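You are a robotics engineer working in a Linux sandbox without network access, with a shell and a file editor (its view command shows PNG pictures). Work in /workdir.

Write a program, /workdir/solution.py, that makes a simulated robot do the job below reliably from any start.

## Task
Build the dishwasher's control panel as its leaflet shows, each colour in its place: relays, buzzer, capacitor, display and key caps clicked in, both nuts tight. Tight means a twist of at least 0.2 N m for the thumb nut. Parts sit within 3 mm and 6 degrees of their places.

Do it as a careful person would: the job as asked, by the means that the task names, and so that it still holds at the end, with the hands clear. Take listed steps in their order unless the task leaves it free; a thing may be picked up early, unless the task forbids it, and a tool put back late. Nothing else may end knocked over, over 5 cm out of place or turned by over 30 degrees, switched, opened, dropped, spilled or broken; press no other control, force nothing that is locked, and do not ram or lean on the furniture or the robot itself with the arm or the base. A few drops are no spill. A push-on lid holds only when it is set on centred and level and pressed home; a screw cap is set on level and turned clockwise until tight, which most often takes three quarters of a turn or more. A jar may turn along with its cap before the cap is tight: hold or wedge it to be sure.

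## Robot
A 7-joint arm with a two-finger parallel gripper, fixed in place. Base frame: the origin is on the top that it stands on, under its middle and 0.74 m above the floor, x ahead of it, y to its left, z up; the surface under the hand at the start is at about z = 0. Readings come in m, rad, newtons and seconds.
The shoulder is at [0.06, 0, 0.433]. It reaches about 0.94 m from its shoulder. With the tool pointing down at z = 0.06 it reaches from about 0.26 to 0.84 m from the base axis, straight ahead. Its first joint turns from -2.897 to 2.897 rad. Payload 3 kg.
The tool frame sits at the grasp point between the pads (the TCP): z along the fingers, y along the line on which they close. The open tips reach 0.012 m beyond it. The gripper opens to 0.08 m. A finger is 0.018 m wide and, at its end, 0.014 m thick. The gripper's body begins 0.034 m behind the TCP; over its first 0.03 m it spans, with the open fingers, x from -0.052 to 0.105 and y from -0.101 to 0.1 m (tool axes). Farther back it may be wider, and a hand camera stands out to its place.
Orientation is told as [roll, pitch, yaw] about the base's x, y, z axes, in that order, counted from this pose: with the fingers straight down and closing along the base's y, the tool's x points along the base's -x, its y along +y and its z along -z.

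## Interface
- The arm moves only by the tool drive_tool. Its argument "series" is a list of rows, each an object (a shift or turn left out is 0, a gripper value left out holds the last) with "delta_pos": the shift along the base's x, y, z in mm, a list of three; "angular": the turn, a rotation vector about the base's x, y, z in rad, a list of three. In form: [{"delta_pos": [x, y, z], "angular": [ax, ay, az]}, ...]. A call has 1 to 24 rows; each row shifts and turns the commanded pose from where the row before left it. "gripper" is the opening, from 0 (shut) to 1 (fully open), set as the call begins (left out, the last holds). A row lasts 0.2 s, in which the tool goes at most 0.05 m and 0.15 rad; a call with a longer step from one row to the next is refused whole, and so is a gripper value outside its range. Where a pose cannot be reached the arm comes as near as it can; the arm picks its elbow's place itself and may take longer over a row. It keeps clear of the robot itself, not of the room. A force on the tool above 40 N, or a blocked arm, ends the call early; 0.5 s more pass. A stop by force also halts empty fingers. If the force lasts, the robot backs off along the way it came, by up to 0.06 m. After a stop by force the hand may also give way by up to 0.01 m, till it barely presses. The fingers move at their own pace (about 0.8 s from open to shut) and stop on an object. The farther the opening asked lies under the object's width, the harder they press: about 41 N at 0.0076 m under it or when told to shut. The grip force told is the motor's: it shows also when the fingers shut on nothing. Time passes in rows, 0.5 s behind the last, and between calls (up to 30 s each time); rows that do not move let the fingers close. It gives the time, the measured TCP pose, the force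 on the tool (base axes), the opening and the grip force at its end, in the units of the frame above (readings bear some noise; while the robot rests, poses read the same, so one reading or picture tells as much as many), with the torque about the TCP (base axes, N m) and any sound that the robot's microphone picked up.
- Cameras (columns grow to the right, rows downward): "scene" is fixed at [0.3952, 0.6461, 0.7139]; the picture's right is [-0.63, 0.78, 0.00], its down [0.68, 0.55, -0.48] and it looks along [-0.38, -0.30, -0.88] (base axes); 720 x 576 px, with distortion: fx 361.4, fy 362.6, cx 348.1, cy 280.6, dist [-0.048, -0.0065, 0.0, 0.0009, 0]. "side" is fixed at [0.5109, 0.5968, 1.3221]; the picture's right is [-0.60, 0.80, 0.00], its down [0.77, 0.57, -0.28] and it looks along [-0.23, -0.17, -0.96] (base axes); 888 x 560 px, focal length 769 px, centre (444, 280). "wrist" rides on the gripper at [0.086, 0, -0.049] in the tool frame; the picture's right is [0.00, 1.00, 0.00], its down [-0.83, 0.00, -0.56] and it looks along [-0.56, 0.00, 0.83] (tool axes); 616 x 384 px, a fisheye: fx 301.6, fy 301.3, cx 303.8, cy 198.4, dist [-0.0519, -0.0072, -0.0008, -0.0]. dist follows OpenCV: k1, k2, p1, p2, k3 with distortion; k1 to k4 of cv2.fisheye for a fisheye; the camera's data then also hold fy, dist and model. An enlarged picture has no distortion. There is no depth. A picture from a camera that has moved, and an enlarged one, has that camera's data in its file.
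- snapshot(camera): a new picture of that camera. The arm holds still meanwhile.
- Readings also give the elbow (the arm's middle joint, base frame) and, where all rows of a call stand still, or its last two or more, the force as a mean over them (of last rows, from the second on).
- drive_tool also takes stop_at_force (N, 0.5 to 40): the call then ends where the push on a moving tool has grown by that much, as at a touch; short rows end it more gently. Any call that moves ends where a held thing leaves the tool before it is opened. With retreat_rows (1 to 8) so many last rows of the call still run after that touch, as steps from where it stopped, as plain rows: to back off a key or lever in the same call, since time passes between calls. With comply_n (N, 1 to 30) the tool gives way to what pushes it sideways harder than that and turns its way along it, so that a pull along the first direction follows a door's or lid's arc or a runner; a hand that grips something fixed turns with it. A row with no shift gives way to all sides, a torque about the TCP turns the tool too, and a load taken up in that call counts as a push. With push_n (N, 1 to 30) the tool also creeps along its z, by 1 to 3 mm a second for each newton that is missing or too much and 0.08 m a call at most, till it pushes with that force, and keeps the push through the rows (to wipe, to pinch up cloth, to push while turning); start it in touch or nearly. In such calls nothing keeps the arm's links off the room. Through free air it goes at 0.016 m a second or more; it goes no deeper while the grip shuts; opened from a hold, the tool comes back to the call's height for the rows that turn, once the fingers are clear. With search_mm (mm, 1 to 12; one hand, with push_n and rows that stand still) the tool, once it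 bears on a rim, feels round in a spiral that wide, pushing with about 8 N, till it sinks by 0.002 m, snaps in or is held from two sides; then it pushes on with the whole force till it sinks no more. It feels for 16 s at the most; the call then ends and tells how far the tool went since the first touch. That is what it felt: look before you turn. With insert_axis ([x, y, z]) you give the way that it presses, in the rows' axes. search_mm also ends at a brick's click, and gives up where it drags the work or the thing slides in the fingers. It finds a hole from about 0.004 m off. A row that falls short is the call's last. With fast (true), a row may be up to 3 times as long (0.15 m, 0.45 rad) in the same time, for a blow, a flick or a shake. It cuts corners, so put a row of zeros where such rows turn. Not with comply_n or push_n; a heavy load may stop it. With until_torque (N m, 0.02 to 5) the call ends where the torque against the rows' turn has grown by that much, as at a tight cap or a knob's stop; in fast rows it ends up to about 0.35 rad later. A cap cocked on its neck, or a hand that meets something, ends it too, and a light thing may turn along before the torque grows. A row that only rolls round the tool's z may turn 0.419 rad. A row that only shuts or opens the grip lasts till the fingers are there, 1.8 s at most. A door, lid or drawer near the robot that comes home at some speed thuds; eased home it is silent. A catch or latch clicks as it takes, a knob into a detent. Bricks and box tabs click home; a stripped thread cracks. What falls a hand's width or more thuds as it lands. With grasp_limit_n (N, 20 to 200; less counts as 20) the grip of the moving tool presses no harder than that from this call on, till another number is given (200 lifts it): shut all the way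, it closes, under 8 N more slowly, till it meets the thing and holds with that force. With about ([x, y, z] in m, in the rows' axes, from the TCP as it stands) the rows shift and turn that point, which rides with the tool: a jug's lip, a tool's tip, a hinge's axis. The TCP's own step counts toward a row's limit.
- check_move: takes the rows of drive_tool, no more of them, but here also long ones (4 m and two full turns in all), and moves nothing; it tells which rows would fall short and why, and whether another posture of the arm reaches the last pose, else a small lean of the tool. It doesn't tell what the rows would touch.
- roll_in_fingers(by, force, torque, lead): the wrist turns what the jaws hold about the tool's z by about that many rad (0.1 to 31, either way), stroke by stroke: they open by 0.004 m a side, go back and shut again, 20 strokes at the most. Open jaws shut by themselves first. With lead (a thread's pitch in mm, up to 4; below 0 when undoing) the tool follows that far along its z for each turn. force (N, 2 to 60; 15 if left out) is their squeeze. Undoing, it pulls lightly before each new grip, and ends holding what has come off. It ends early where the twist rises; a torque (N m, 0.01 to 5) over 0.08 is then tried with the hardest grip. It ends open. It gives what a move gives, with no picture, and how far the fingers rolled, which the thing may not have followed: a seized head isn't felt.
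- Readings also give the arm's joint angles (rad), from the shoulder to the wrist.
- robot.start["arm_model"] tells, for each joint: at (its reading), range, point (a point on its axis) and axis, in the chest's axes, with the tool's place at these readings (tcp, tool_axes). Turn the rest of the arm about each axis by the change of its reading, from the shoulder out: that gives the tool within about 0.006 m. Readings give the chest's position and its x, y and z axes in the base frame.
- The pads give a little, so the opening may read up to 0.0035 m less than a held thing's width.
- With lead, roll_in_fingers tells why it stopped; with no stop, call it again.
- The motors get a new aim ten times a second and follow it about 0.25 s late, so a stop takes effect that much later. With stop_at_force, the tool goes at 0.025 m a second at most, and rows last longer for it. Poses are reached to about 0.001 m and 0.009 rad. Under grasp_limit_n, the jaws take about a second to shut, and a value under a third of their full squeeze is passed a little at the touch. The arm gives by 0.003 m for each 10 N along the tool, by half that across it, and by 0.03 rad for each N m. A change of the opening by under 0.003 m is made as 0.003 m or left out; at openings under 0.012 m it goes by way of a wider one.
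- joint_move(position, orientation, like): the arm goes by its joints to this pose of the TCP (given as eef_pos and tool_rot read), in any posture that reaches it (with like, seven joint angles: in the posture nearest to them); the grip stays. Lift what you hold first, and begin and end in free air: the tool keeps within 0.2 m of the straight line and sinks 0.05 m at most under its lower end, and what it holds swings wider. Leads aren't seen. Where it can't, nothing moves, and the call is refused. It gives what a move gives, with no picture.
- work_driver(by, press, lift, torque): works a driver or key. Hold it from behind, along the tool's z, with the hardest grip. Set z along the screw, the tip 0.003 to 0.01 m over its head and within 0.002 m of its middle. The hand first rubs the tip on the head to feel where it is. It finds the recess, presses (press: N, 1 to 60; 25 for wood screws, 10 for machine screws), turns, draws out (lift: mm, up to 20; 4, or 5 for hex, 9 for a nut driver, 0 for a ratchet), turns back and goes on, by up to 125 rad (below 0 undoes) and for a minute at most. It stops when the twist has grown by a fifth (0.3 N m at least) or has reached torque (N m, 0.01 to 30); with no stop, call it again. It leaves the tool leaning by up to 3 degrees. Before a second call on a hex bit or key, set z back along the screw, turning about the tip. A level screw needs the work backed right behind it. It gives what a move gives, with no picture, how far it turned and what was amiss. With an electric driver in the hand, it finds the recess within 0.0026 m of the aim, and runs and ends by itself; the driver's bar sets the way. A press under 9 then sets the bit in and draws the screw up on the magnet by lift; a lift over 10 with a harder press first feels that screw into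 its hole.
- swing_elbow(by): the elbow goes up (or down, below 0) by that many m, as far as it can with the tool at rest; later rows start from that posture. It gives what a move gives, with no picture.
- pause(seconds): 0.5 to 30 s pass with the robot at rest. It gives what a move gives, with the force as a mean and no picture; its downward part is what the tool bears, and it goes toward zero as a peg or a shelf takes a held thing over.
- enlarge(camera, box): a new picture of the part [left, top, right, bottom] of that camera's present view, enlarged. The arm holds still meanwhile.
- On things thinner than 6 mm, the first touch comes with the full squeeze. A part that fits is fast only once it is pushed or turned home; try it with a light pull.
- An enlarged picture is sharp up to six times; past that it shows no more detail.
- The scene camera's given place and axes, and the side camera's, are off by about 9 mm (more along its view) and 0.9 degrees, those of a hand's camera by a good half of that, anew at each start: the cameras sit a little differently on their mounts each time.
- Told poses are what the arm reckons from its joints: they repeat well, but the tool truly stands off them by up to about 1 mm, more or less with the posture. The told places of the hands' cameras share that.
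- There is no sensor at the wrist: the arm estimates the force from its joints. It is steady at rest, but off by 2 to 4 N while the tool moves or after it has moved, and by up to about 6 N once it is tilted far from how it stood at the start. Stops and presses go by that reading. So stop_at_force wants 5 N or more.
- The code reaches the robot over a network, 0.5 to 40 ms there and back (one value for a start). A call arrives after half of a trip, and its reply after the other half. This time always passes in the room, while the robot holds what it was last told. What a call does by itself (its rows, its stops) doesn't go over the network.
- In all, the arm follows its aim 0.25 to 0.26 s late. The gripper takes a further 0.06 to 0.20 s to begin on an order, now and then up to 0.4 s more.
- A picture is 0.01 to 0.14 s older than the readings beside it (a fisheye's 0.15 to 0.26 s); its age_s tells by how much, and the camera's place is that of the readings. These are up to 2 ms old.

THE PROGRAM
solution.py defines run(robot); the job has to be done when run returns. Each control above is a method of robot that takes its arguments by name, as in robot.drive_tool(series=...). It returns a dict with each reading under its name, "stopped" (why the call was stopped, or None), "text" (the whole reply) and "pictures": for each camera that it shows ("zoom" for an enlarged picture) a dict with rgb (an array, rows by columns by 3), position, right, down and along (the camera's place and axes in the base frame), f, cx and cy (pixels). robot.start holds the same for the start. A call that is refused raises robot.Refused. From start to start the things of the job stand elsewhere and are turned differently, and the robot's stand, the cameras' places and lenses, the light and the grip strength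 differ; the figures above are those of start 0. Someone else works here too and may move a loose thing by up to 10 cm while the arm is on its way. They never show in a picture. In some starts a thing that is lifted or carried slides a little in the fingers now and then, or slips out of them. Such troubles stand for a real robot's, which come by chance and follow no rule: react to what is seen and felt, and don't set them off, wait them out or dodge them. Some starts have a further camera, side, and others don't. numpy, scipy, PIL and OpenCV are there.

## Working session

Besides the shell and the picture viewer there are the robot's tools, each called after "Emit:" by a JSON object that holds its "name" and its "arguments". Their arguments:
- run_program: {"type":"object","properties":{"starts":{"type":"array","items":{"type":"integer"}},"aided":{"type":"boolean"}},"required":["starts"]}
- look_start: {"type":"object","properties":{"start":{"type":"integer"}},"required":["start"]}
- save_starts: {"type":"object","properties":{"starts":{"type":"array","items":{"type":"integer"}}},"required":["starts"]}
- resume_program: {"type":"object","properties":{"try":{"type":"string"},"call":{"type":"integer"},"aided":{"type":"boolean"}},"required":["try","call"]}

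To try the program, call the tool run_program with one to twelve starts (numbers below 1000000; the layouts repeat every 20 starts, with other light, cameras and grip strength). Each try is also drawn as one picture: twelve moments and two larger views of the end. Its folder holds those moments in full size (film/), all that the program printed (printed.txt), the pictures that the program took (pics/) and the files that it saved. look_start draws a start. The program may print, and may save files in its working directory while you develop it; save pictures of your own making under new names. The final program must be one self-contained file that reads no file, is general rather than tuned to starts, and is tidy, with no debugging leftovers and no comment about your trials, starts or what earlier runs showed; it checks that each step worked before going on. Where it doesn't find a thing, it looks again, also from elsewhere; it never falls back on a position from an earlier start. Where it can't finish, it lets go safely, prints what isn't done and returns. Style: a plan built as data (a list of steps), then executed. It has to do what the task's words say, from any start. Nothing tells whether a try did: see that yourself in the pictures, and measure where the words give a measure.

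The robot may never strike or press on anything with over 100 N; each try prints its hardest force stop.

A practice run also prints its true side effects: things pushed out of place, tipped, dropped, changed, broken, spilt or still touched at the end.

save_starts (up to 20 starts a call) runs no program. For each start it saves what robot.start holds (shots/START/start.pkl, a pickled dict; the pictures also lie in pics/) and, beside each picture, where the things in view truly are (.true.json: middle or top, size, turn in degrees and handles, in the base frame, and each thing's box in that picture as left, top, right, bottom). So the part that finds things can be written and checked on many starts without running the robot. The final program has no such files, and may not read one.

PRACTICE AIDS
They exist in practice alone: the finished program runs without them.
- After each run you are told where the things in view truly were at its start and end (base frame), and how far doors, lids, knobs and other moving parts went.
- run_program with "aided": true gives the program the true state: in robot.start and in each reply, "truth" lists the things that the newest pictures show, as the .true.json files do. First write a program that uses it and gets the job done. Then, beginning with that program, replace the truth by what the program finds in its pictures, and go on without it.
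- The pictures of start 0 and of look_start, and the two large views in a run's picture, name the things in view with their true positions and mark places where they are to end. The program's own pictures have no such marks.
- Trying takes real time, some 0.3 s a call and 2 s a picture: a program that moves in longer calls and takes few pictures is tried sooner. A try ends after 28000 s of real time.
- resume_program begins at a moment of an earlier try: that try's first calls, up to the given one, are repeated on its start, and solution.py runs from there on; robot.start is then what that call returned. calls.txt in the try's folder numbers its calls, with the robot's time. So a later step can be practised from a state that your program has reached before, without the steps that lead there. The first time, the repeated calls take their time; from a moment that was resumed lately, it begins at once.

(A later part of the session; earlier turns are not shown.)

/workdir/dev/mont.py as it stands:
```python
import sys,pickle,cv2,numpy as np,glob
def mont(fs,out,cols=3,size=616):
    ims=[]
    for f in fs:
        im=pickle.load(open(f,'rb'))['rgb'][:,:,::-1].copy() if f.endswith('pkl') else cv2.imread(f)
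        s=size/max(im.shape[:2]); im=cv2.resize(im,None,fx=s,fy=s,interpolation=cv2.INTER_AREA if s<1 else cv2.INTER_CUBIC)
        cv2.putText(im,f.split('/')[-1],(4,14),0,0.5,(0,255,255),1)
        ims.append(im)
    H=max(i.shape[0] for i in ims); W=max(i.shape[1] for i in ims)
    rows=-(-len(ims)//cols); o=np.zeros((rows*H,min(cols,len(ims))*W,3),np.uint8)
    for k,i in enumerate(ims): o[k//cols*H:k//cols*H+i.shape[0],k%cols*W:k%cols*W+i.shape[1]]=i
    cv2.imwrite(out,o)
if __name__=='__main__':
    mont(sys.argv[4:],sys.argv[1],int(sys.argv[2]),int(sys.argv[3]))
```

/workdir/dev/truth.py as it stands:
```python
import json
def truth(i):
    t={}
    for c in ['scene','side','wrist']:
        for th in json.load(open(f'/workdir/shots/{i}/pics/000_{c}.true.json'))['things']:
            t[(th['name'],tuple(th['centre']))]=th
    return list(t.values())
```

View /workdir/start0/pics/000_scene.png

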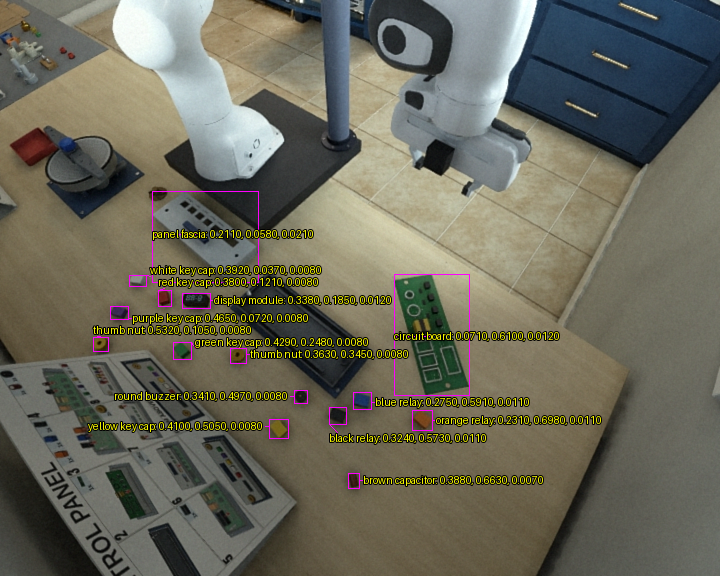

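View /workdir/start0/pics/000_wrist.png

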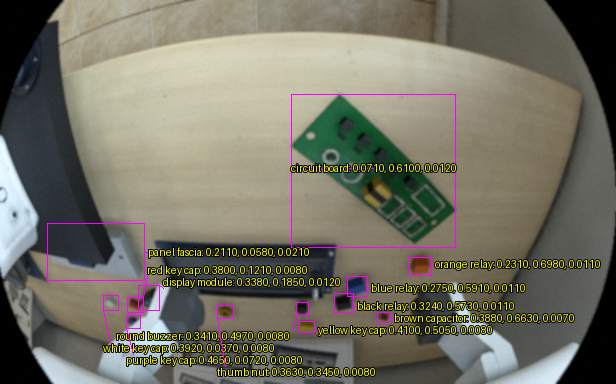

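```bash
cd /workdir; python3 - <<'E'
import sys; sys.path.insert(0,'dev')
from truth import truth
import pickle, numpy as np
np.set_printoptions(precision=3,suppress=True,linewidth=170)
for t in truth(0): print(t)
for i in range(20):
    s=pickle.load(open(f'shots/{i}/start.pkl','rb'))
    print(i,np.array(s['eef_pos']),np.array(s['tool_rot']),np.array(s['joint angles']),{k:np.array(v['position']) for k,v in s['pictures'].items() if k!='wrist'})
print(s.keys()); print(s['arm_model'])
E
```

```text
{'name': 'circuit board', 'centre': [0.071, 0.61, 0.012], 'size': [0.256, 0.088, 0.024], 'yaw': -130.0, 'tilt': 0, 'foot_top_z': [0.0, 0.024], 'box': [291, 94, 455, 247]}
{'name': 'panel fascia', 'centre': [0.211, 0.058, 0.021], 'size': [0.27, 0.1, 0.041], 'yaw': -90.0, 'tilt': 0, 'foot_top_z': [0.0, 0.041], 'box': [47, 223, 144, 280]}
{'name': 'black relay', 'centre': [0.324, 0.573, 0.011], 'size': [0.02, 0.028, 0.021], 'yaw': 19.0, 'tilt': 0, 'foot_top_z': [0.0, 0.021], 'box': [334, 293, 353, 312]}
{'name': 'blue relay', 'centre': [0.275, 0.591, 0.011], 'size': [0.02, 0.028, 0.021], 'yaw': 25.0, 'tilt': 0, 'foot_top_z': [0.0, 0.021], 'box': [347, 276, 367, 296]}
{'name': 'orange relay', 'centre': [0.231, 0.698, 0.011], 'size': [0.02, 0.028, 0.021], 'yaw': -1.0, 'tilt': 0, 'foot_top_z': [0.0, 0.021], 'box': [409, 257, 431, 275]}
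{'name': 'display module', 'centre': [0.338, 0.185, 0.012], 'size': [0.05, 0.022, 0.024], 'yaw': -53.0, 'tilt': 0, 'foot_top_z': [0.0, 0.024], 'box': [138, 285, 159, 310]}
{'name': 'round buzzer', 'centre': [0.341, 0.497, 0.008], 'size': [0.022, 0.022, 0.016], 'yaw': -146.0, 'tilt': 0, 'foot_top_z': [0.0, 0.016], 'box': [296, 302, 308, 315]}
{'name': 'brown capacitor', 'centre': [0.388, 0.663, 0.007], 'size': [0.014, 0.014, 0.021], 'yaw': -128.0, 'tilt': 90, 'foot_top_z': [0.0, 0.014], 'box': [377, 312, 390, 322]}
{'name': 'red key cap', 'centre': [0.38, 0.121, 0.008], 'size': [0.02, 0.016, 0.028], 'yaw': 151.0, 'tilt': 90, 'foot_top_z': [0.0, 0.016], 'box': [127, 297, 143, 312]}
{'name': 'white key cap', 'centre': [0.392, 0.037, 0.008], 'size': [0.02, 0.016, 0.028], 'yaw': -149.0, 'tilt': 90, 'foot_top_z': [0.0, 0.016], 'box': [103, 295, 118, 310]}
{'name': 'yellow key cap', 'centre': [0.41, 0.505, 0.008], 'size': [0.02, 0.016, 0.028], 'yaw': -8.0, 'tilt': 90, 'foot_top_z': [0.0, 0.016], 'box': [299, 321, 314, 332]}
{'name': 'purple key cap', 'centre': [0.465, 0.072, 0.008], 'size': [0.02, 0.016, 0.028], 'yaw': -154.0, 'tilt': 90, 'foot_top_z': [0.0, 0.016], 'box': [126, 315, 140, 328]}
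{'name': 'green key cap', 'centre': [0.429, 0.248, 0.008], 'size': [0.02, 0.016, 0.028], 'yaw': 176.0, 'tilt': 90, 'foot_top_z': [0.0, 0.016]}
{'name': 'thumb nut', 'centre': [0.363, 0.345, 0.008], 'size': [0.027, 0.027, 0.015], 'yaw': 86.0, 'tilt': 0, 'foot_top_z': [0.0, 0.015], 'box': [217, 305, 233, 318]}
{'name': 'thumb nut', 'centre': [0.532, 0.105, 0.008], 'size': [0.027, 0.027, 0.015], 'yaw': 177.0, 'tilt': 0, 'foot_top_z': [0.0, 0.015]}
0 [-0.04   0.501  0.286] [0. 0. 0.] [ 2.175  0.117 -0.405  2.349  0.073  0.686  1.714] {'scene': array([0.395, 0.646, 0.714]), 'side': array([0.511, 0.597, 1.322])}
1 [0.463 0.075 0.329] [0. 0. 0.] [ 0.138 -0.257  0.047  2.646  0.017  0.752  0.171] {'scene': array([-1.593, -1.745,  1.172]), 'side': array([-2.794, -0.921,  1.173])}
2 [0.239 0.358 0.347] [0. 0. 0.] [ 1.077 -0.325  0.03   2.655  0.014  0.812  1.096] {'scene': array([0.398, 0.498, 0.553]), 'side': array([ 0.315, -2.205,  0.855])}
3 [ 0.269 -0.404  0.317] [0. 0. 0.] [-1.079 -0.101 -0.016  2.515 -0.002  0.726 -1.091] {'scene': array([-3.486, -1.127,  0.419]), 'side': array([-1.937, -2.331,  0.565])}
4 [0.362 0.38  0.345] [ 0.002 -0.002  0.002] [ 0.88  -0.07   0.021  2.395  0.     0.815  0.899] {'scene': array([0.05 , 0.645, 0.713]), 'side': array([ 0.559, -1.57 ,  1.325])}
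5 [0.156 0.402 0.272] [0. 0. 0.] [ 1.278 -0.112  0.061  2.679  0.012  0.574  1.326] {'scene': array([ 0.4  , -0.491,  0.716]), 'side': array([0.42 , 0.469, 1.364])}
6 [-0.022  0.518  0.315] [0.    0.    0.003] [ 2.014  0.093 -0.288  2.285  0.037  0.768  1.698] {'scene': array([ 0.5  , -1.945,  0.951]), 'side': array([-0.997, -2.842,  1.092])}
7 [ 0.417 -0.347  0.317] [0. 0. 0.] [-0.757  0.016 -0.016  2.374  0.     0.754 -0.773] {'scene': array([-2.043, -2.353,  1.373]), 'side': array([-0.72 , -2.734,  1.373])}
8 [ 0.484 -0.027  0.285] [0.    0.002 0.002] [ 0.216 -0.117 -0.286  2.632 -0.058  0.623 -0.024] {'scene': array([-1.217, -1.964,  1.563]), 'side': array([-2.462, -1.163,  1.356])}
9 [0.362 0.235 0.36 ] [-0.002  0.002  0.   ] [ 0.606 -0.407  0.058  2.69   0.03   0.86   0.639] {'scene': array([ 0.401, -0.489,  0.558]), 'side': array([ 0.573, -1.707,  1.169])}
10 [ 0.387 -0.212  0.319] [-0.002 -0.002  0.002] [-0.565 -0.3   -0.009  2.719 -0.005  0.721 -0.572] {'scene': array([-1.638, -3.073,  0.851]), 'side': array([-0.027, -2.979,  0.852])}
11 [ 0.152 -0.402  0.342] [0. 0. 0.] [-1.339 -0.278 -0.005  2.625 -0.002  0.794 -1.342] {'scene': array([-2.341, -1.329,  1.343]), 'side': array([-1.013, -1.734,  1.341])}
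12 [ 0.48  -0.072  0.37 ] [ 0.     0.    -0.002] [-0.169 -0.286  0.     2.55  -0.002  0.876 -0.168] {'scene': array([-1.485, -3.166,  1.273]), 'side': array([ 0.548, -2.045,  1.347])}
13 [ 0.315 -0.328  0.363] [0. 0. 0.] [-0.908 -0.309 -0.003  2.592 -0.002  0.859 -0.909] {'scene': array([-1.506, -1.565,  1.491]), 'side': array([-2.87 , -0.221,  1.492])}
14 [0.497 0.167 0.275] [0. 0. 0.] [0.365 0.026 0.    2.498 0.    0.618 0.367] {'scene': array([-1.1  , -1.873,  0.697]), 'side': array([-2.898, -0.389,  1.199])}
15 [ 0.509 -0.1    0.358] [0. 0. 0.] [ 0.407 -0.202 -0.62   2.459 -0.157  0.853 -0.099] {'scene': array([ 0.49 , -1.669,  1.544]), 'side': array([-1.279, -2.339,  1.547])}
16 [-0.077  0.4    0.326] [0. 0. 0.] [ 1.285 -0.262  0.63   2.606  0.223  0.763  1.735] {'scene': array([0.396, 0.495, 0.714]), 'side': array([ 0.504, -2.442,  0.533])}
17 [ 0.228 -0.495  0.311] [0. 0. 0.] [-1.229  0.091 -0.014  2.292  0.002  0.757 -1.244] {'scene': array([-2.875, -1.278,  0.915]), 'side': array([-3.245, -1.583,  0.541])}
18 [ 0.457 -0.165  0.358] [0. 0. 0.] [ 0.161 -0.298 -0.553  2.552 -0.206  0.855 -0.237] {'scene': array([-1.09 , -1.579,  1.482]), 'side': array([-2.302, -1.169,  1.484])}
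19 [0.303 0.431 0.298] [0.    0.    0.002] [1.054 0.044 0.002 2.398 0.    0.702 1.056] {'scene': array([ 0.403, -0.49 ,  0.558]), 'side': array([ 0.477, -1.422,  1.403])}
dict_keys(['stopped', 'text', 'time_s', 'eef_pos', 'tool_rot', 'ft_force', 'wrist_torque', 'finger_gap', 'grasp_force', 'joint angles', 'elbow', 'chest position', 'chest axes', 'pictures', 'arm_model'])
{'at': [1.05453, 0.04294, 0.00192, 2.39791, -0.00017, 0.70127, 1.05575], 'range': [[-2.86234, 2.86234], [-1.72788, 1.72788], [-2.86234, 2.86234], [0.10472, 3.03687], [-2.86234, 2.86234], [-0.57596, 3.12414], [-3.64774, 2.07694]], 'point': [[0.06, 0.0, 0.0], [0.06, 0.0, 0.0], [0.0667, 0.0118, 0.3157], [0.1072, 0.0836, 0.3122], [0.2601, 0.3541, 0.0719], [0.2601, 0.3541, 0.0719], [0.3033, 0.4306, -0.0351]], 'axis': [[0.0, 0.0, 1.0], [-0.8697, 0.4937, 0.0], [0.0212, 0.0373, 0.9991], [-0.8706, 0.4919, 0.0001], [0.3172, 0.5615, -0.7643], [-0.8707, 0.4918, 0.0], [-0.0002, -0.0003, -1.0]], 'slides': [False, False, False, False, False, False, False], 'tcp': [0.3033, 0.4306, -0.1351], 'tool_axes': [[-1.0, -0.0008, 0.0002], [-0.0008, 1.0, -0.0003], [-0.0002, -0.0003, -1.0]]}
```

```bash
cd /workdir; ls pics; ls runs/005_start0 runs/006_start0 runs/007_start0 runs/008_start9 runs/010_start0 | tr '\n' ' '; python3 - <<'E'
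import sys; sys.path.insert(0,'dev')
from truth import truth
for i in range(20):
    t=truth(i)
    print(i,len(t),' '.join(f"{x['name'][:8].replace(' ','_')}({x['centre'][0]:.2f},{x['centre'][1]:.2f},{x['yaw']:.0f}{'T' if x['tilt'] else ''})" for x in t))
E
```

```text
m1.png
m2.png
runs/005_start0: board0.pkl board0_0.pkl board0_1.pkl board0_2.pkl board1.pkl board1_0.pkl board1_1.pkl board1_2.pkl board2.pkl board2_0.pkl board2_1.pkl board2_2.pkl calls.txt film film.png hous0.pkl hous0_0.pkl hous0_1.pkl hous0_2.pkl hous1.pkl pics printed.txt solution.py  runs/006_start0: buz0.pkl calls.txt cap0.pkl cap1.pkl cap2.pkl disp0.pkl fas0.pkl fas0_0.pkl fas0_1.pkl fas0_2.pkl fas1.pkl fas1z.pkl fas2.pkl fas2_s.pkl fas2z.pkl fas_s.pkl film film.png hand0.pkl hand1.pkl nut0.pkl pics printed.txt red0.pkl relay0.pkl relay1.pkl solution.py yel0.pkl yel1.pkl yel2.pkl  runs/007_start0: calls.txt film film.png h0.pkl h0_0.pkl h0_1.pkl h0_2.pkl h0_3.pkl h1.pkl h1_0.pkl h1_1.pkl h1_2.pkl h1_3.pkl h2.pkl h2_0.pkl h2_1.pkl h2_2.pkl h2_3.pkl h3.pkl h3_0.pkl h3_1.pkl h3_2.pkl h3_3.pkl h4.pkl h4_0.pkl h4_1.pkl h4_2.pkl h4_3.pkl h5.pkl h5_0.pkl h5_1.pkl h5_2.pkl h5_3.pkl h6.pkl h6_0.pkl h6_1.pkl h6_2.pkl h6_3.pkl h7.pkl h7_0.pkl h7_1.pkl h7_2.pkl h7_3.pkl h8.pkl h8_0.pkl h8_1.pkl h8_2.pkl h8_3.pkl hs0.pkl hs1.pkl hs2.pkl hs3.pkl hs4.pkl hs5.pkl hs6.pkl hs7.pkl hs8.pkl pics printed.txt solution.py yA.pkl yB.pkl  runs/008_start9: calls.txt closed.pkl film film.png front.pkl frontz.pkl half.pkl pics plate.pkl printed.txt side.pkl sidez.pkl solution.py  runs/010_start0: b_in.pkl bla.pkl blu.pkl calls.txt film film.png inb.pkl inbz.pkl ora.pkl pics printed.txt r_in.pkl solution.py 0 15 circuit_(0.07,0.61,-130) panel_fa(0.21,0.06,-90) black_re(0.32,0.57,19) blue_rel(0.28,0.59,25) orange_r(0.23,0.70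,-1) display_(0.34,0.18,-53) round_bu(0.34,0.50,-146) brown_ca(0.39,0.66,-128T) red_key_(0.38,0.12,151T) white_ke(0.39,0.04,-149T) yellow_k(0.41,0.51,-8T) purple_k(0.47,0.07,-154T) green_ke(0.43,0.25,176T) thumb_nu(0.36,0.34,86) thumb_nu(0.53,0.10,177)
1 15 circuit_(0.36,0.10,-124) panel_fa(-0.10,-0.33,-150) black_re(0.30,-0.23,-56) blue_rel(0.52,-0.20,98) orange_r(0.38,-0.16,-108) display_(0.24,-0.33,-35) round_bu(0.49,0.07,44) brown_ca(0.52,-0.01,138T) red_key_(0.08,-0.36,152T) white_ke(0.17,-0.38,-124T) yellow_k(0.42,-0.09,-76T) purple_k(0.10,-0.42,-53T) green_ke(0.12,-0.52,-24T) thumb_nu(0.01,-0.47,15) thumb_nu(-0.03,-0.52,-20)
2 16 circuit_(0.28,0.62,-101) panel_fa(0.22,-0.09,-84) black_re(0.08,0.36,-66) blue_rel(0.21,0.45,-39) orange_r(0.40,0.70,-67) display_(0.43,0.23,-68) round_bu(0.46,0.65,-163) brown_ca(0.46,0.51,53T) red_key_(0.35,0.00,-167T) white_ke(0.35,-0.08,-129T) yellow_k(0.37,0.45,97T) purple_k(0.37,0.20,-137T) green_ke(0.37,0.15,-98T) thumb_nu(0.42,-0.03,-109) thumb_nu(0.42,0.04,168) panel_le(0.57,0.25,-90)
3 15 circuit_(0.28,0.07,156) panel_fa(-0.12,-0.33,-158) black_re(0.54,-0.12,-130) blue_rel(0.47,0.07,-71) orange_r(0.53,-0.04,-5) display_(0.30,-0.24,-91) round_bu(0.55,0.02,-166) brown_ca(0.42,-0.02,-125T) red_key_(0.32,-0.17,44T) white_ke(0.16,-0.38,76T) yellow_k(0.09,-0.45,144T) purple_k(0.09,-0.36,179T) green_ke(0.05,-0.54,-15T) thumb_nu(0.25,-0.28,-71) panel_le(0.40,-0.40,-135)
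4 16 circuit_(0.08,0.61,-28) panel_fa(0.19,0.03,-97) black_re(0.44,0.35,100) blue_rel(0.50,0.61,99) orange_r(0.39,0.36,106) display_(0.36,0.68,110) round_bu(0.36,0.47,-43) brown_ca(0.34,0.34,74T) red_key_(0.42,0.22,62T) white_ke(0.39,0.17,14T) yellow_k(0.37,0.53,-177T) purple_k(0.39,0.06,-177T) green_ke(0.37,0.28,-63T) thumb_nu(0.32,0.10,82) thumb_nu(0.37,-0.01,52) panel_le(0.57,0.35,-90)
5 15 circuit_(0.08,0.51,70) panel_fa(0.21,-0.10,-102) black_re(0.38,0.48,-44) blue_rel(0.40,0.39,-27) orange_r(0.28,0.56,95) display_(0.33,0.32,105) round_bu(0.30,0.50,14) brown_ca(0.16,0.20,-140T) red_key_(0.37,0.09,155T) white_ke(0.42,-0.07,-98T) yellow_k(0.39,0.29,36T) purple_k(0.45,-0.02,14T) green_ke(0.36,0.20,-119T) thumb_nu(0.42,-0.12,176) thumb_nu(0.35,0.00,-92)
6 15 circuit_(0.05,0.67,23) panel_fa(0.25,-0.01,-74) black_re(0.49,0.60,3) blue_rel(0.36,0.62,-7) orange_r(0.21,0.56,166) display_(0.07,0.43,134) round_bu(0.47,0.69,-62) brown_ca(0.42,0.56,174T) red_key_(0.33,0.37,29T) white_ke(0.45,-0.02,45T) yellow_k(0.35,0.23,32T) purple_k(0.43,0.12,96T) green_ke(0.37,0.36,6T) thumb_nu(0.41,0.18,-168) thumb_nu(0.36,0.45,-124)
7 15 circuit_(0.22,0.16,108) panel_fa(0.13,-0.52,-103) black_re(0.40,-0.12,25) blue_rel(0.36,-0.24,146) orange_r(0.53,0.10,-92) display_(0.39,0.10,-65) round_bu(0.35,-0.18,-150) red_key_(0.38,-0.39,17T) white_ke(0.45,-0.60,172T) yellow_k(0.26,-0.39,123T) purple_k(0.31,-0.61,103T) green_ke(0.35,-0.34,-117T) thumb_nu(0.34,-0.47,-2) thumb_nu(0.49,-0.52,117) panel_le(0.55,-0.20,-90)
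8 16 circuit_(0.27,0.13,-11) panel_fa(-0.14,-0.33,-146) black_re(0.39,-0.17,128) blue_rel(0.44,-0.04,-81) orange_r(0.48,0.05,-171) display_(0.26,-0.24,37) round_bu(0.33,-0.18,178) brown_ca(0.41,-0.08,-168T) red_key_(-0.05,-0.52,168T) white_ke(0.18,-0.31,-160T) yellow_k(0.03,-0.38,-133T) purple_k(0.24,-0.35,-152T) green_ke(0.12,-0.51,-108T) thumb_nu(0.19,-0.57,1) thumb_nu(0.13,-0.35,60) panel_le(0.40,-0.40,-135)
9 16 circuit_(0.09,0.62,-57) panel_fa(0.19,-0.06,-87) black_re(0.31,0.50,-37) blue_rel(0.24,0.61,-14) orange_r(0.14,0.34,-166) display_(0.36,0.18,-133) round_bu(0.43,0.65,-91) brown_ca(0.40,0.57,99T) red_key_(0.44,0.15,149T) white_ke(0.37,-0.10,35T) yellow_k(0.37,0.41,-131T) purple_k(0.57,-0.07,68T) green_ke(0.43,0.25,-125T) thumb_nu(0.39,0.31,-20) thumb_nu(0.29,0.02,37) panel_le(0.57,0.30,-90)
10 16 circuit_(0.23,0.01,-90) panel_fa(0.12,-0.64,-69) black_re(0.36,-0.05,-46) blue_rel(0.46,0.04,116) orange_r(0.07,-0.15,103) display_(0.41,-0.11,-74) round_bu(0.14,-0.22,99) brown_ca(0.39,-0.43,63T) red_key_(0.38,-0.64,51T) white_ke(0.33,-0.48,56T) yellow_k(0.34,-0.16,168T) purple_k(0.37,-0.32,179T) green_ke(0.42,-0.27,147T) thumb_nu(0.36,-0.22,-64) thumb_nu(0.25,-0.71,101) panel_le(0.57,-0.30,-90)
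11 16 circuit_(0.27,0.12,32) panel_fa(-0.15,-0.30,-118) black_re(0.44,-0.02,-97) blue_rel(0.44,-0.17,112) orange_r(0.55,-0.10,74) display_(0.23,-0.37,-172) round_bu(0.34,-0.23,43) brown_ca(0.36,-0.10,93T) red_key_(0.28,-0.23,-76T) white_ke(0.16,-0.54,-93T) yellow_k(0.04,-0.56,101T) purple_k(0.21,-0.63,40T) green_ke(0.29,-0.29,-85T) thumb_nu(0.16,-0.32,-117) thumb_nu(0.14,-0.42,128) panel_le(0.40,-0.40,-134)
12 16 circuit_(0.29,0.17,93) panel_fa(0.16,-0.51,-108) black_re(0.21,-0.00,-81) blue_rel(0.34,-0.05,-6) orange_r(0.39,-0.33,115) display_(0.52,0.12,-22) round_bu(0.46,0.11,-6) brown_ca(0.34,-0.10,-102T) red_key_(0.36,-0.41,28T) white_ke(0.28,-0.63,61T) yellow_k(0.30,-0.46,2T) purple_k(0.35,-0.27,18T) green_ke(0.41,-0.23,-62T) thumb_nu(0.33,-0.18,67) thumb_nu(0.35,-0.47,-43) panel_le(0.57,-0.20,-90)
13 16 circuit_(0.41,0.11,-136) panel_fa(-0.12,-0.31,-145) black_re(0.60,-0.13,46) blue_rel(0.27,-0.03,-150) orange_r(0.27,-0.31,-127) display_(0.46,-0.14,64) round_bu(0.37,-0.10,133) brown_ca(0.56,-0.08,-8T) red_key_(-0.05,-0.59,-51T) white_ke(0.12,-0.36,134T) yellow_k(0.19,-0.37,-114T) purple_k(0.36,-0.24,166T) green_ke(0.14,-0.48,126T) thumb_nu(0.26,-0.22,-132) thumb_nu(0.17,-0.54,142) panel_le(0.40,-0.40,-135)
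14 15 circuit_(0.30,0.17,-129) panel_fa(-0.05,-0.29,-118) black_re(0.45,-0.04,97) blue_rel(0.54,0.23,-102) orange_r(0.57,-0.05,-139) display_(0.50,-0.02,-51) round_bu(0.42,-0.09,-56) brown_ca(0.46,-0.16,176T) red_key_(0.12,-0.52,-43T) white_ke(0.15,-0.45,-57T) yellow_k(0.26,-0.22,140T) purple_k(0.34,-0.20,-142T) green_ke(0.19,-0.29,107T) thumb_nu(0.21,-0.39,-95) thumb_nu(0.14,-0.27,-141)
15 15 circuit_(0.15,0.38,-176) panel_fa(0.16,-0.22,-91) black_re(0.41,0.24,-34) blue_rel(0.43,0.30,-168) display_(0.18,0.50,-54) round_bu(0.39,0.50,38) brown_ca(0.36,0.20,168T) red_key_(0.26,-0.22,-59T) white_ke(0.43,-0.04,-93T) yellow_k(0.34,-0.09,65T) purple_k(0.37,0.03,-7T) green_ke(0.38,0.13,-18T) thumb_nu(0.35,-0.23,157) thumb_nu(0.25,-0.30,-6) panel_le(0.57,0.09,-90)
16 15 circuit_(0.13,0.77,89) panel_fa(0.20,0.03,-90) black_re(0.38,0.43,128) blue_rel(0.35,0.49,-44) orange_r(0.39,0.62,19) display_(0.12,0.40,-26) round_bu(0.41,0.68,95) brown_ca(0.54,0.68,-6T) red_key_(0.40,0.33,0T) white_ke(0.40,0.18,6T) yellow_k(0.20,0.20,-35T) purple_k(0.42,0.38,23T) green_ke(0.35,0.32,153T) thumb_nu(0.51,0.06,-89) thumb_nu(0.40,0.24,113)
17 16 circuit_(0.28,0.01,136) panel_fa(-0.20,-0.37,-159) black_re(0.43,-0.20,-127) blue_rel(0.30,-0.30,28) orange_r(0.49,-0.08,-8) display_(0.32,-0.21,-9) round_bu(0.25,-0.26,46) brown_ca(0.38,-0.11,151T) red_key_(0.12,-0.43,35T) white_ke(0.00,-0.71,-155T) yellow_k(-0.01,-0.18,17T) purple_k(0.18,-0.44,153T) green_ke(0.23,-0.30,169T) thumb_nu(0.20,-0.35,-175) thumb_nu(0.05,-0.53,-102) panel_le(0.33,-0.47,-135)
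18 16 circuit_(0.25,0.07,-29) panel_fa(-0.10,-0.30,-118) black_re(0.30,-0.26,-177) blue_rel(0.50,-0.04,-123) orange_r(0.27,-0.22,49) display_(0.51,0.03,-52) round_bu(0.44,0.13,-150) brown_ca(0.45,-0.14,-124T) red_key_(0.04,-0.53,92T) white_ke(0.03,-0.41,-163T) yellow_k(0.15,-0.33,-139T) purple_k(0.19,-0.39,90T) green_ke(0.00,-0.46,-50T) thumb_nu(0.20,-0.58,38) thumb_nu(0.21,-0.31,-145) panel_le(0.40,-0.40,-135)
19 16 circuit_(0.15,0.82,-179) panel_fa(0.37,-0.05,-175) black_re(0.06,0.55,-61) blue_rel(0.28,0.59,58) orange_r(0.12,0.58,120) display_(0.30,0.45,90) round_bu(0.24,0.38,121) brown_ca(0.25,0.48,110T) red_key_(0.24,0.07,-48T) white_ke(0.24,0.28,-41T) yellow_k(0.30,0.38,114T) purple_k(0.33,0.13,-137T) green_ke(0.33,0.32,4T) thumb_nu(0.33,0.20,-153) thumb_nu(0.26,0.20,66) panel_le(0.47,0.35,-90)
```

```bash
cd /workdir; cat > dev/lay.py <<'E'
import sys; sys.path.insert(0,'/workdir/dev')
from truth import truth
import numpy as np, cv2
H={0:(.242,.4,-90),2:(.242,.25,-90),4:(.242,.35,-90),5:(.242,.2,-90),6:(.242,.35,-90),9:(.242,.3,-90),10:(.242,-.3,-90),7:(.222,-.2,-90),12:(.242,-.2,-90),15:(.242,.09,-90),16:(.242,.4,-90),19:(.14,.35,-90),17:(.096,-.237,-135)}
for k in (1,3,8,11,13,14,18): H[k]=(.171,-.171,-135)
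col={'cir':(0,140,0),'pan':(200,200,200),'bla':(40,40,40),'blu':(255,60,0),'ora':(0,140,255),'dis':(90,0,0),'rou':(0,0,0),'bro':(20,60,120),'red':(0,0,255),'whi':(255,255,255),'yel':(0,255,255),'pur':(200,0,160),'gre':(0,220,0),'thu':(0,170,210)}
def draw(i,S=330):
    im=np.full((int(1.3*S),int(1.0*S),3),150,np.uint8); y0=0.9 if H[i][1]>0 else 0.45
    P=lambda x,y:(int((x+.32)*S),int((y0-y)*S))
    def rect(x,y,a,b,yaw,c,f=True):
        R=np.array([[np.cos(yaw),-np.sin(yaw)],[np.sin(yaw),np.cos(yaw)]])
        pts=np.array([P(*(R@np.array(q)+[x,y])) for q in [(-a/2,-b/2),(a/2,-b/2),(a/2,b/2),(-a/2,b/2)]])
        cv2.fillPoly(im,[pts],c) if f else cv2.polylines(im,[pts],True,c,1)
    h=H[i]; rect(h[0],h[1],.3,.12,np.radians(h[2]),(120,60,20))
    R=np.radians(h[2]+90); rect(h[0]+.33*np.cos(R),h[1]+.33*np.sin(R),.42,.19,np.radians(h[2]),(220,220,220))
    for t in truth(i):
        if 'leaflet' in t['name']: continue
        s=t['size']; a,b=(s[0],s[2]) if t['tilt'] else s[:2]
        rect(*t['centre'][:2],a,b,np.radians(t['yaw']),col[t['name'][:3]])
    rect(-.027,.042,.346,.342,0,(0,0,0),False)
    cv2.circle(im,P(.06,0),int(.26*S),(0,0,255),1); cv2.circle(im,P(.06,0),2,(0,0,255),1)
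    cv2.putText(im,str(i),(4,16),0,.6,(0,0,0),2)
    return im
for n,ks in enumerate((range(10),range(10,20))):
    ims=[draw(i) for i in ks]; cv2.imwrite(f'/workdir/pics/m{n+1}.png',np.vstack([np.hstack(ims[:5]),np.hstack(ims[5:])]))
E
python3 dev/lay.py
```

```text
(no output)
```

View /workdir/pics/m1.png

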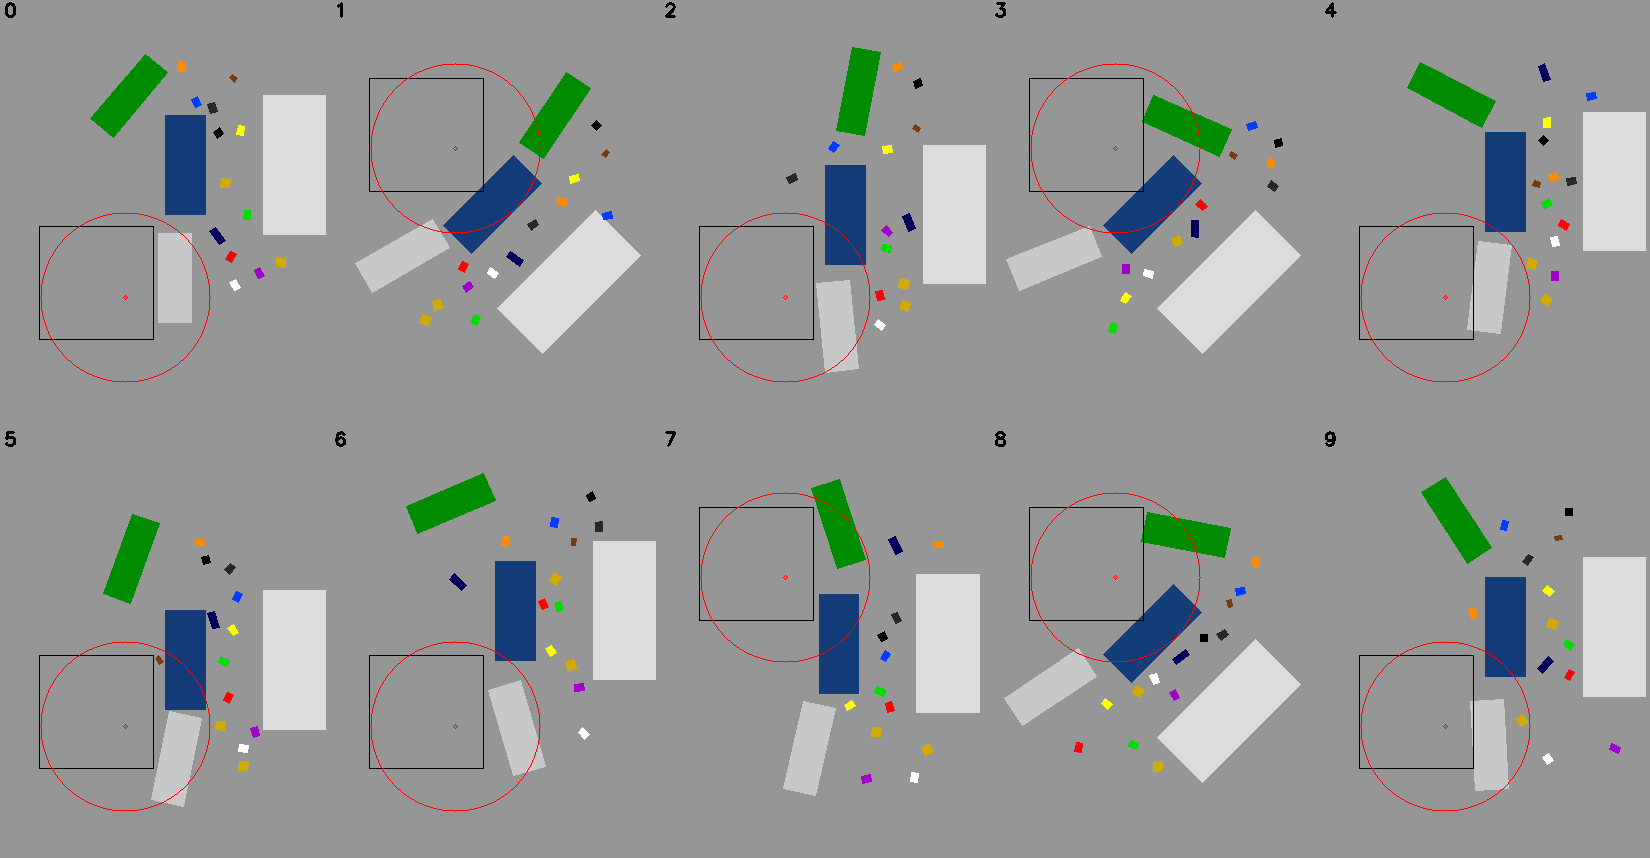

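View /workdir/pics/m2.png

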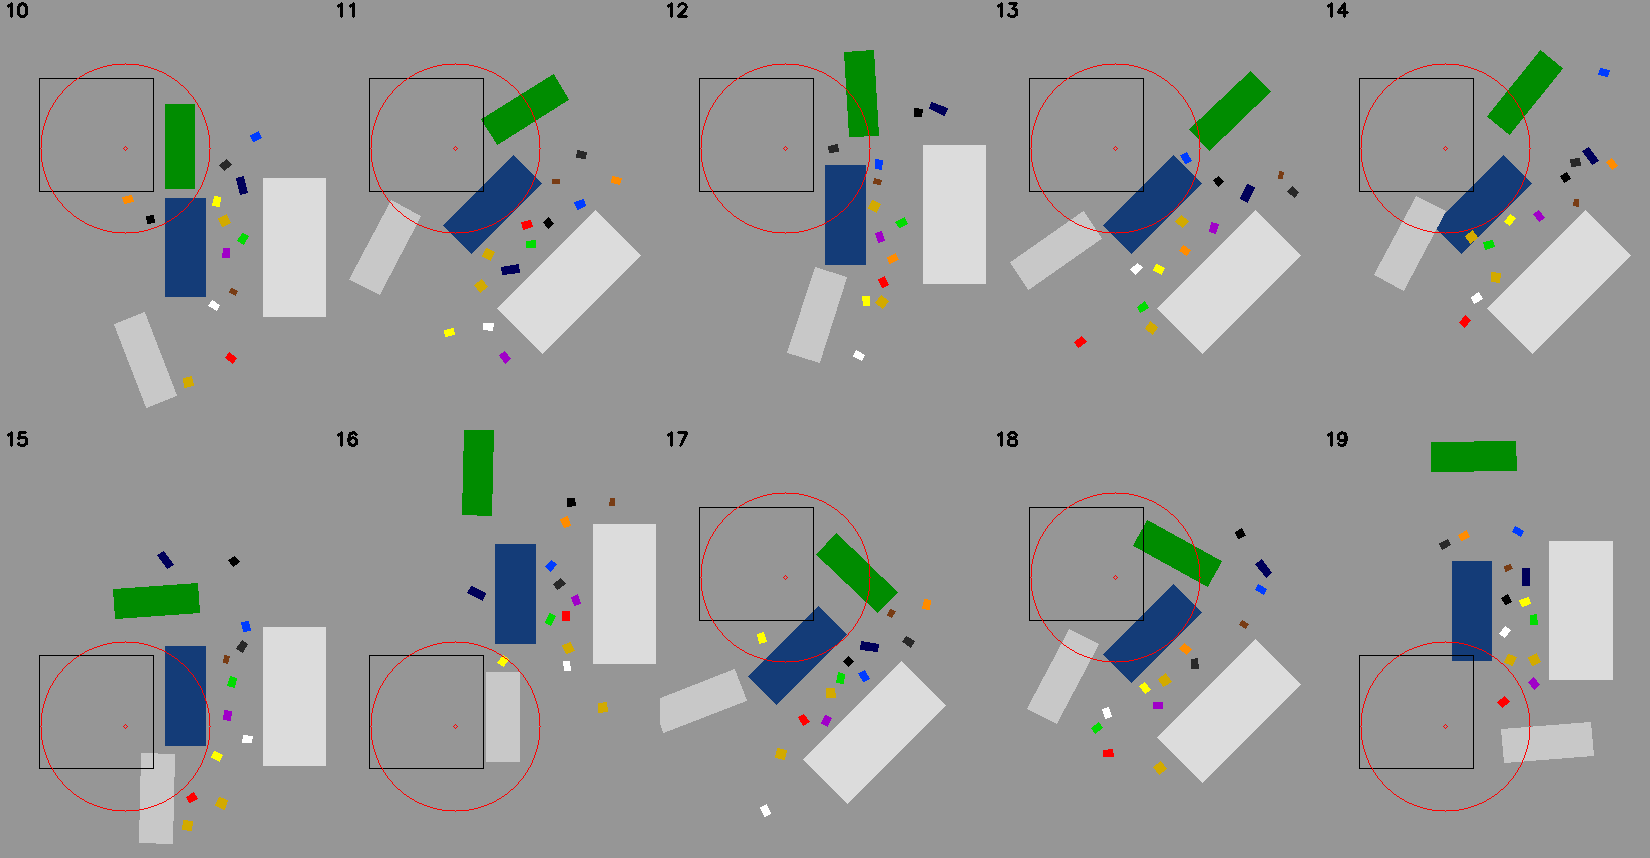

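```bash
cd /workdir; r=runs/006_start0; python3 dev/mont.py pics/m1.png 5 380 $r/cap0.pkl $r/cap1.pkl $r/yel1.pkl $r/relay0.pkl $r/disp0.pkl $r/buz0.pkl $r/nut0.pkl $r/fas1.pkl $r/fas2.pkl $r/fas0.pkl runs/010_start0/{bla,blu,inbz,b_in,r_in}.pkl; python3 dev/mont.py pics/m2.png 5 380 $(for i in $(seq 0 19); do echo shots/$i/pics/000_wrist.png; done); cut -c1-260 runs/010_start0/printed.txt | tail -30
```

```text
STOP stopped in row 1: the force on the tool passed its limit at 72 N (the readings are from after the stop); the commanded pose is now the measured one
fine [([0.2, 0.3, -5.4], 7), ([0.0, -1.3, -5.1], 12), ([0.1, -1.6, -5.2], 13), ([0.1, -1.7, -5.0], 15), ([0.6, -1.7, -5.3], 17)]
close eef_pos: [0.0814, 0.5985, 0.0268] | ft_force: [-0.9, -0.7, 11.5] | mean force: [-0.51, -1.6, 11.77] | wrist_torque: [0.01, 0.34, 0.26] | finger_gap: 0.0275 | grasp_force: 40.5 | stops so far: 2, the hardest at 72 N
lift eef_pos: [0.0821, 0.5943, 0.1141] | ft_force: [0.4, -2.1, -4.3] | wrist_torque: [0.13, -0.01, 0.0] | finger_gap: 0.0275 | grasp_force: 41.1 | stops so far: 2, the hardest at 72 N
fine [([-0.1, -0.5, 0.0], 10), ([-0.6, 1.1, -0.3], 7), ([0.7, -0.5, 0.3], 7), ([-0.7, -0.3, 0.1], 5), ([0.4, 0.1, -0.5], 5)]
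eef_pos: [0.2592, 0.396, 0.0897] | ft_force: [-0.4, -4.9, 12.3] | wrist_torque: [0.14, 0.06, 0.0] | finger_gap: 0.0275 | grasp_force: 41.3 | stops so far: 2, the hardest at 72 N | stopped in row 2: the force on the tool changed by as much as was asked; the com
fine [([0.4, 0.0, 0.2], 10), ([0.1, 0.3, -0.1], 4), ([-0.5, -0.4, 0.1], 4), ([0.2, 0.6, -0.5], 8), ([-0.2, -0.4, 0.3], 6)]
close eef_pos: [0.3242, 0.5732, 0.0219] | ft_force: [-0.3, 1.1, -0.7] | mean force: [-0.26, 1.08, -0.78] | wrist_torque: [-0.25, -0.05, 0.01] | finger_gap: 0.0271 | grasp_force: 41.2 | stops so far: 2, the hardest at 72 N
lift eef_pos: [0.3238, 0.5727, 0.1202] | ft_force: [1.6, -0.6, 0.1] | wrist_torque: [-0.1, 0.21, -0.07] | finger_gap: 0.0271 | grasp_force: 41.0 | stops so far: 2, the hardest at 72 N
fine [([-0.1, 0.1, 1.0], 8), ([0.4, 0.7, -1.0], 5), ([-0.2, -0.8, 1.1], 5), ([-0.0, 0.5, -0.5], 4), ([-0.5, -0.2, 0.1], 10)]
black relay [0.2624 0.4946 0.0425] eef_pos: [0.2628, 0.4942, 0.0464] | ft_force: [2.8, -2.2, 0.6] | wrist_torque: [0.13, 0.25, 0.17] | finger_gap: 0.0271 | grasp_force: 41.1 | stops so far: 2, the hardest at 72 N | stopped in row 4: the force on the tool chang
eef_pos: [0.2646, 0.494, 0.045] | ft_force: [0.0, -1.6, 1.0] | mean force: [0.52, -1.52, 8.14] | wrist_torque: [-0.05, -0.01, 0.16] | finger_gap: 0.0271 | grasp_force: 40.8 | the tool went since the first touch: [0.0018, -0.0005, -0.0013] | heard: snap | stops
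fine [([0.1, 0.5, 0.3], 2), ([0.0, 0.2, 0.3], 2)]
close eef_pos: [0.2748, 0.5909, 0.0218] | ft_force: [0.2, 0.7, 0.4] | mean force: [0.11, 0.6, 0.43] | wrist_torque: [-0.09, 0.12, 0.18] | finger_gap: 0.0271 | grasp_force: 41.1 | stops so far: 2, the hardest at 72 N
lift eef_pos: [0.2741, 0.5901, 0.1198] | ft_force: [1.9, -1.7, -0.6] | wrist_torque: [0.22, 0.3, -0.01] | finger_gap: 0.0271 | grasp_force: 41.0 | stops so far: 2, the hardest at 72 N
STOP stopped in row 3: the held thing left the tool; the commanded pose is now the measured one
fine [([0.2, -0.5, 0.0], 5), ([0.0, 0.2, -0.2], 6), ([0.0, 0.4, 0.3], 3), ([-0.5, -0.7, -0.1], 7), ([-0.4, 0.4, -0.5], 4)]
blue relay [0.2626 0.4646 0.0425] eef_pos: [0.2625, 0.465, 0.0373] | ft_force: [1.7, 0.0, 0.2] | wrist_torque: [-0.03, 0.23, 0.12] | finger_gap: 0.0 | grasp_force: 32.3 | stops so far: 2, the hardest at 72 N | stopped in row 9: the force on the tool changed by
eef_pos: [0.2623, 0.4645, 0.0327] | ft_force: [1.9, -0.7, 1.5] | mean force: [0.64, -2.4, 8.96] | wrist_torque: [-0.09, 0.07, 0.0] | finger_gap: 0.0 | grasp_force: 31.6 | the tool went since the first touch: [-0.0005, -0.0004, -0.0045] | stops so far: 2, the h
STOP stopped in row 1: the force on the tool passed its limit at 82 N (the readings are from after the stop); the commanded pose is now the measured one
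fine [([0.4, 0.0, -13.7], 4), ([-0.3, -3.3, -13.6], 8), ([-0.4, -3.5, -13.7], 5), ([-0.6, -3.8, -13.5], 14), ([-0.7, -4.2, -13.6], 8)]
close eef_pos: [0.2318, 0.7027, 0.0356] | ft_force: [0.6, -2.5, 25.1] | mean force: [0.51, -2.82, 25.24] | wrist_torque: [-0.13, 0.24, 0.07] | finger_gap: 0.0002 | grasp_force: 0.0 | stops so far: 5, the hardest at 82 N
lift eef_pos: [0.2299, 0.6933, 0.1047] | ft_force: [-0.9, -1.9, -2.2] | wrist_torque: [0.03, -0.05, 0.03] | finger_gap: 0.0 | grasp_force: 0.0 | stops so far: 5, the hardest at 82 N
fine [([-0.3, -0.3, -0.4], 3), ([0.6, 0.5, 0.1], 1), ([-0.2, -0.4, 0.2], 1), ([0.7, -0.0, 0.0], 1), ([-0.6, 0.1, -0.3], 7)]
orange relay [0.2629 0.4346 0.0425] eef_pos: [0.264, 0.4351, 0.0319] | ft_force: [0.4, -0.1, 0.8] | wrist_torque: [-0.04, 0.15, 0.06] | finger_gap: 0.0009 | grasp_force: 0.0 | stops so far: 5, the hardest at 82 N 1.1750919818878174
eef_pos: [0.263, 0.4315, 0.0302] | ft_force: [-2.5, 2.7, 4.8] | mean force: [0.54, -1.36, 7.1] | wrist_torque: [-0.22, 0.0, 0.19] | finger_gap: 0.0007 | grasp_force: 0.1 | the tool went since the first touch: [-0.0018, -0.0027, 0.0] | stops so far: 5, the hard
```

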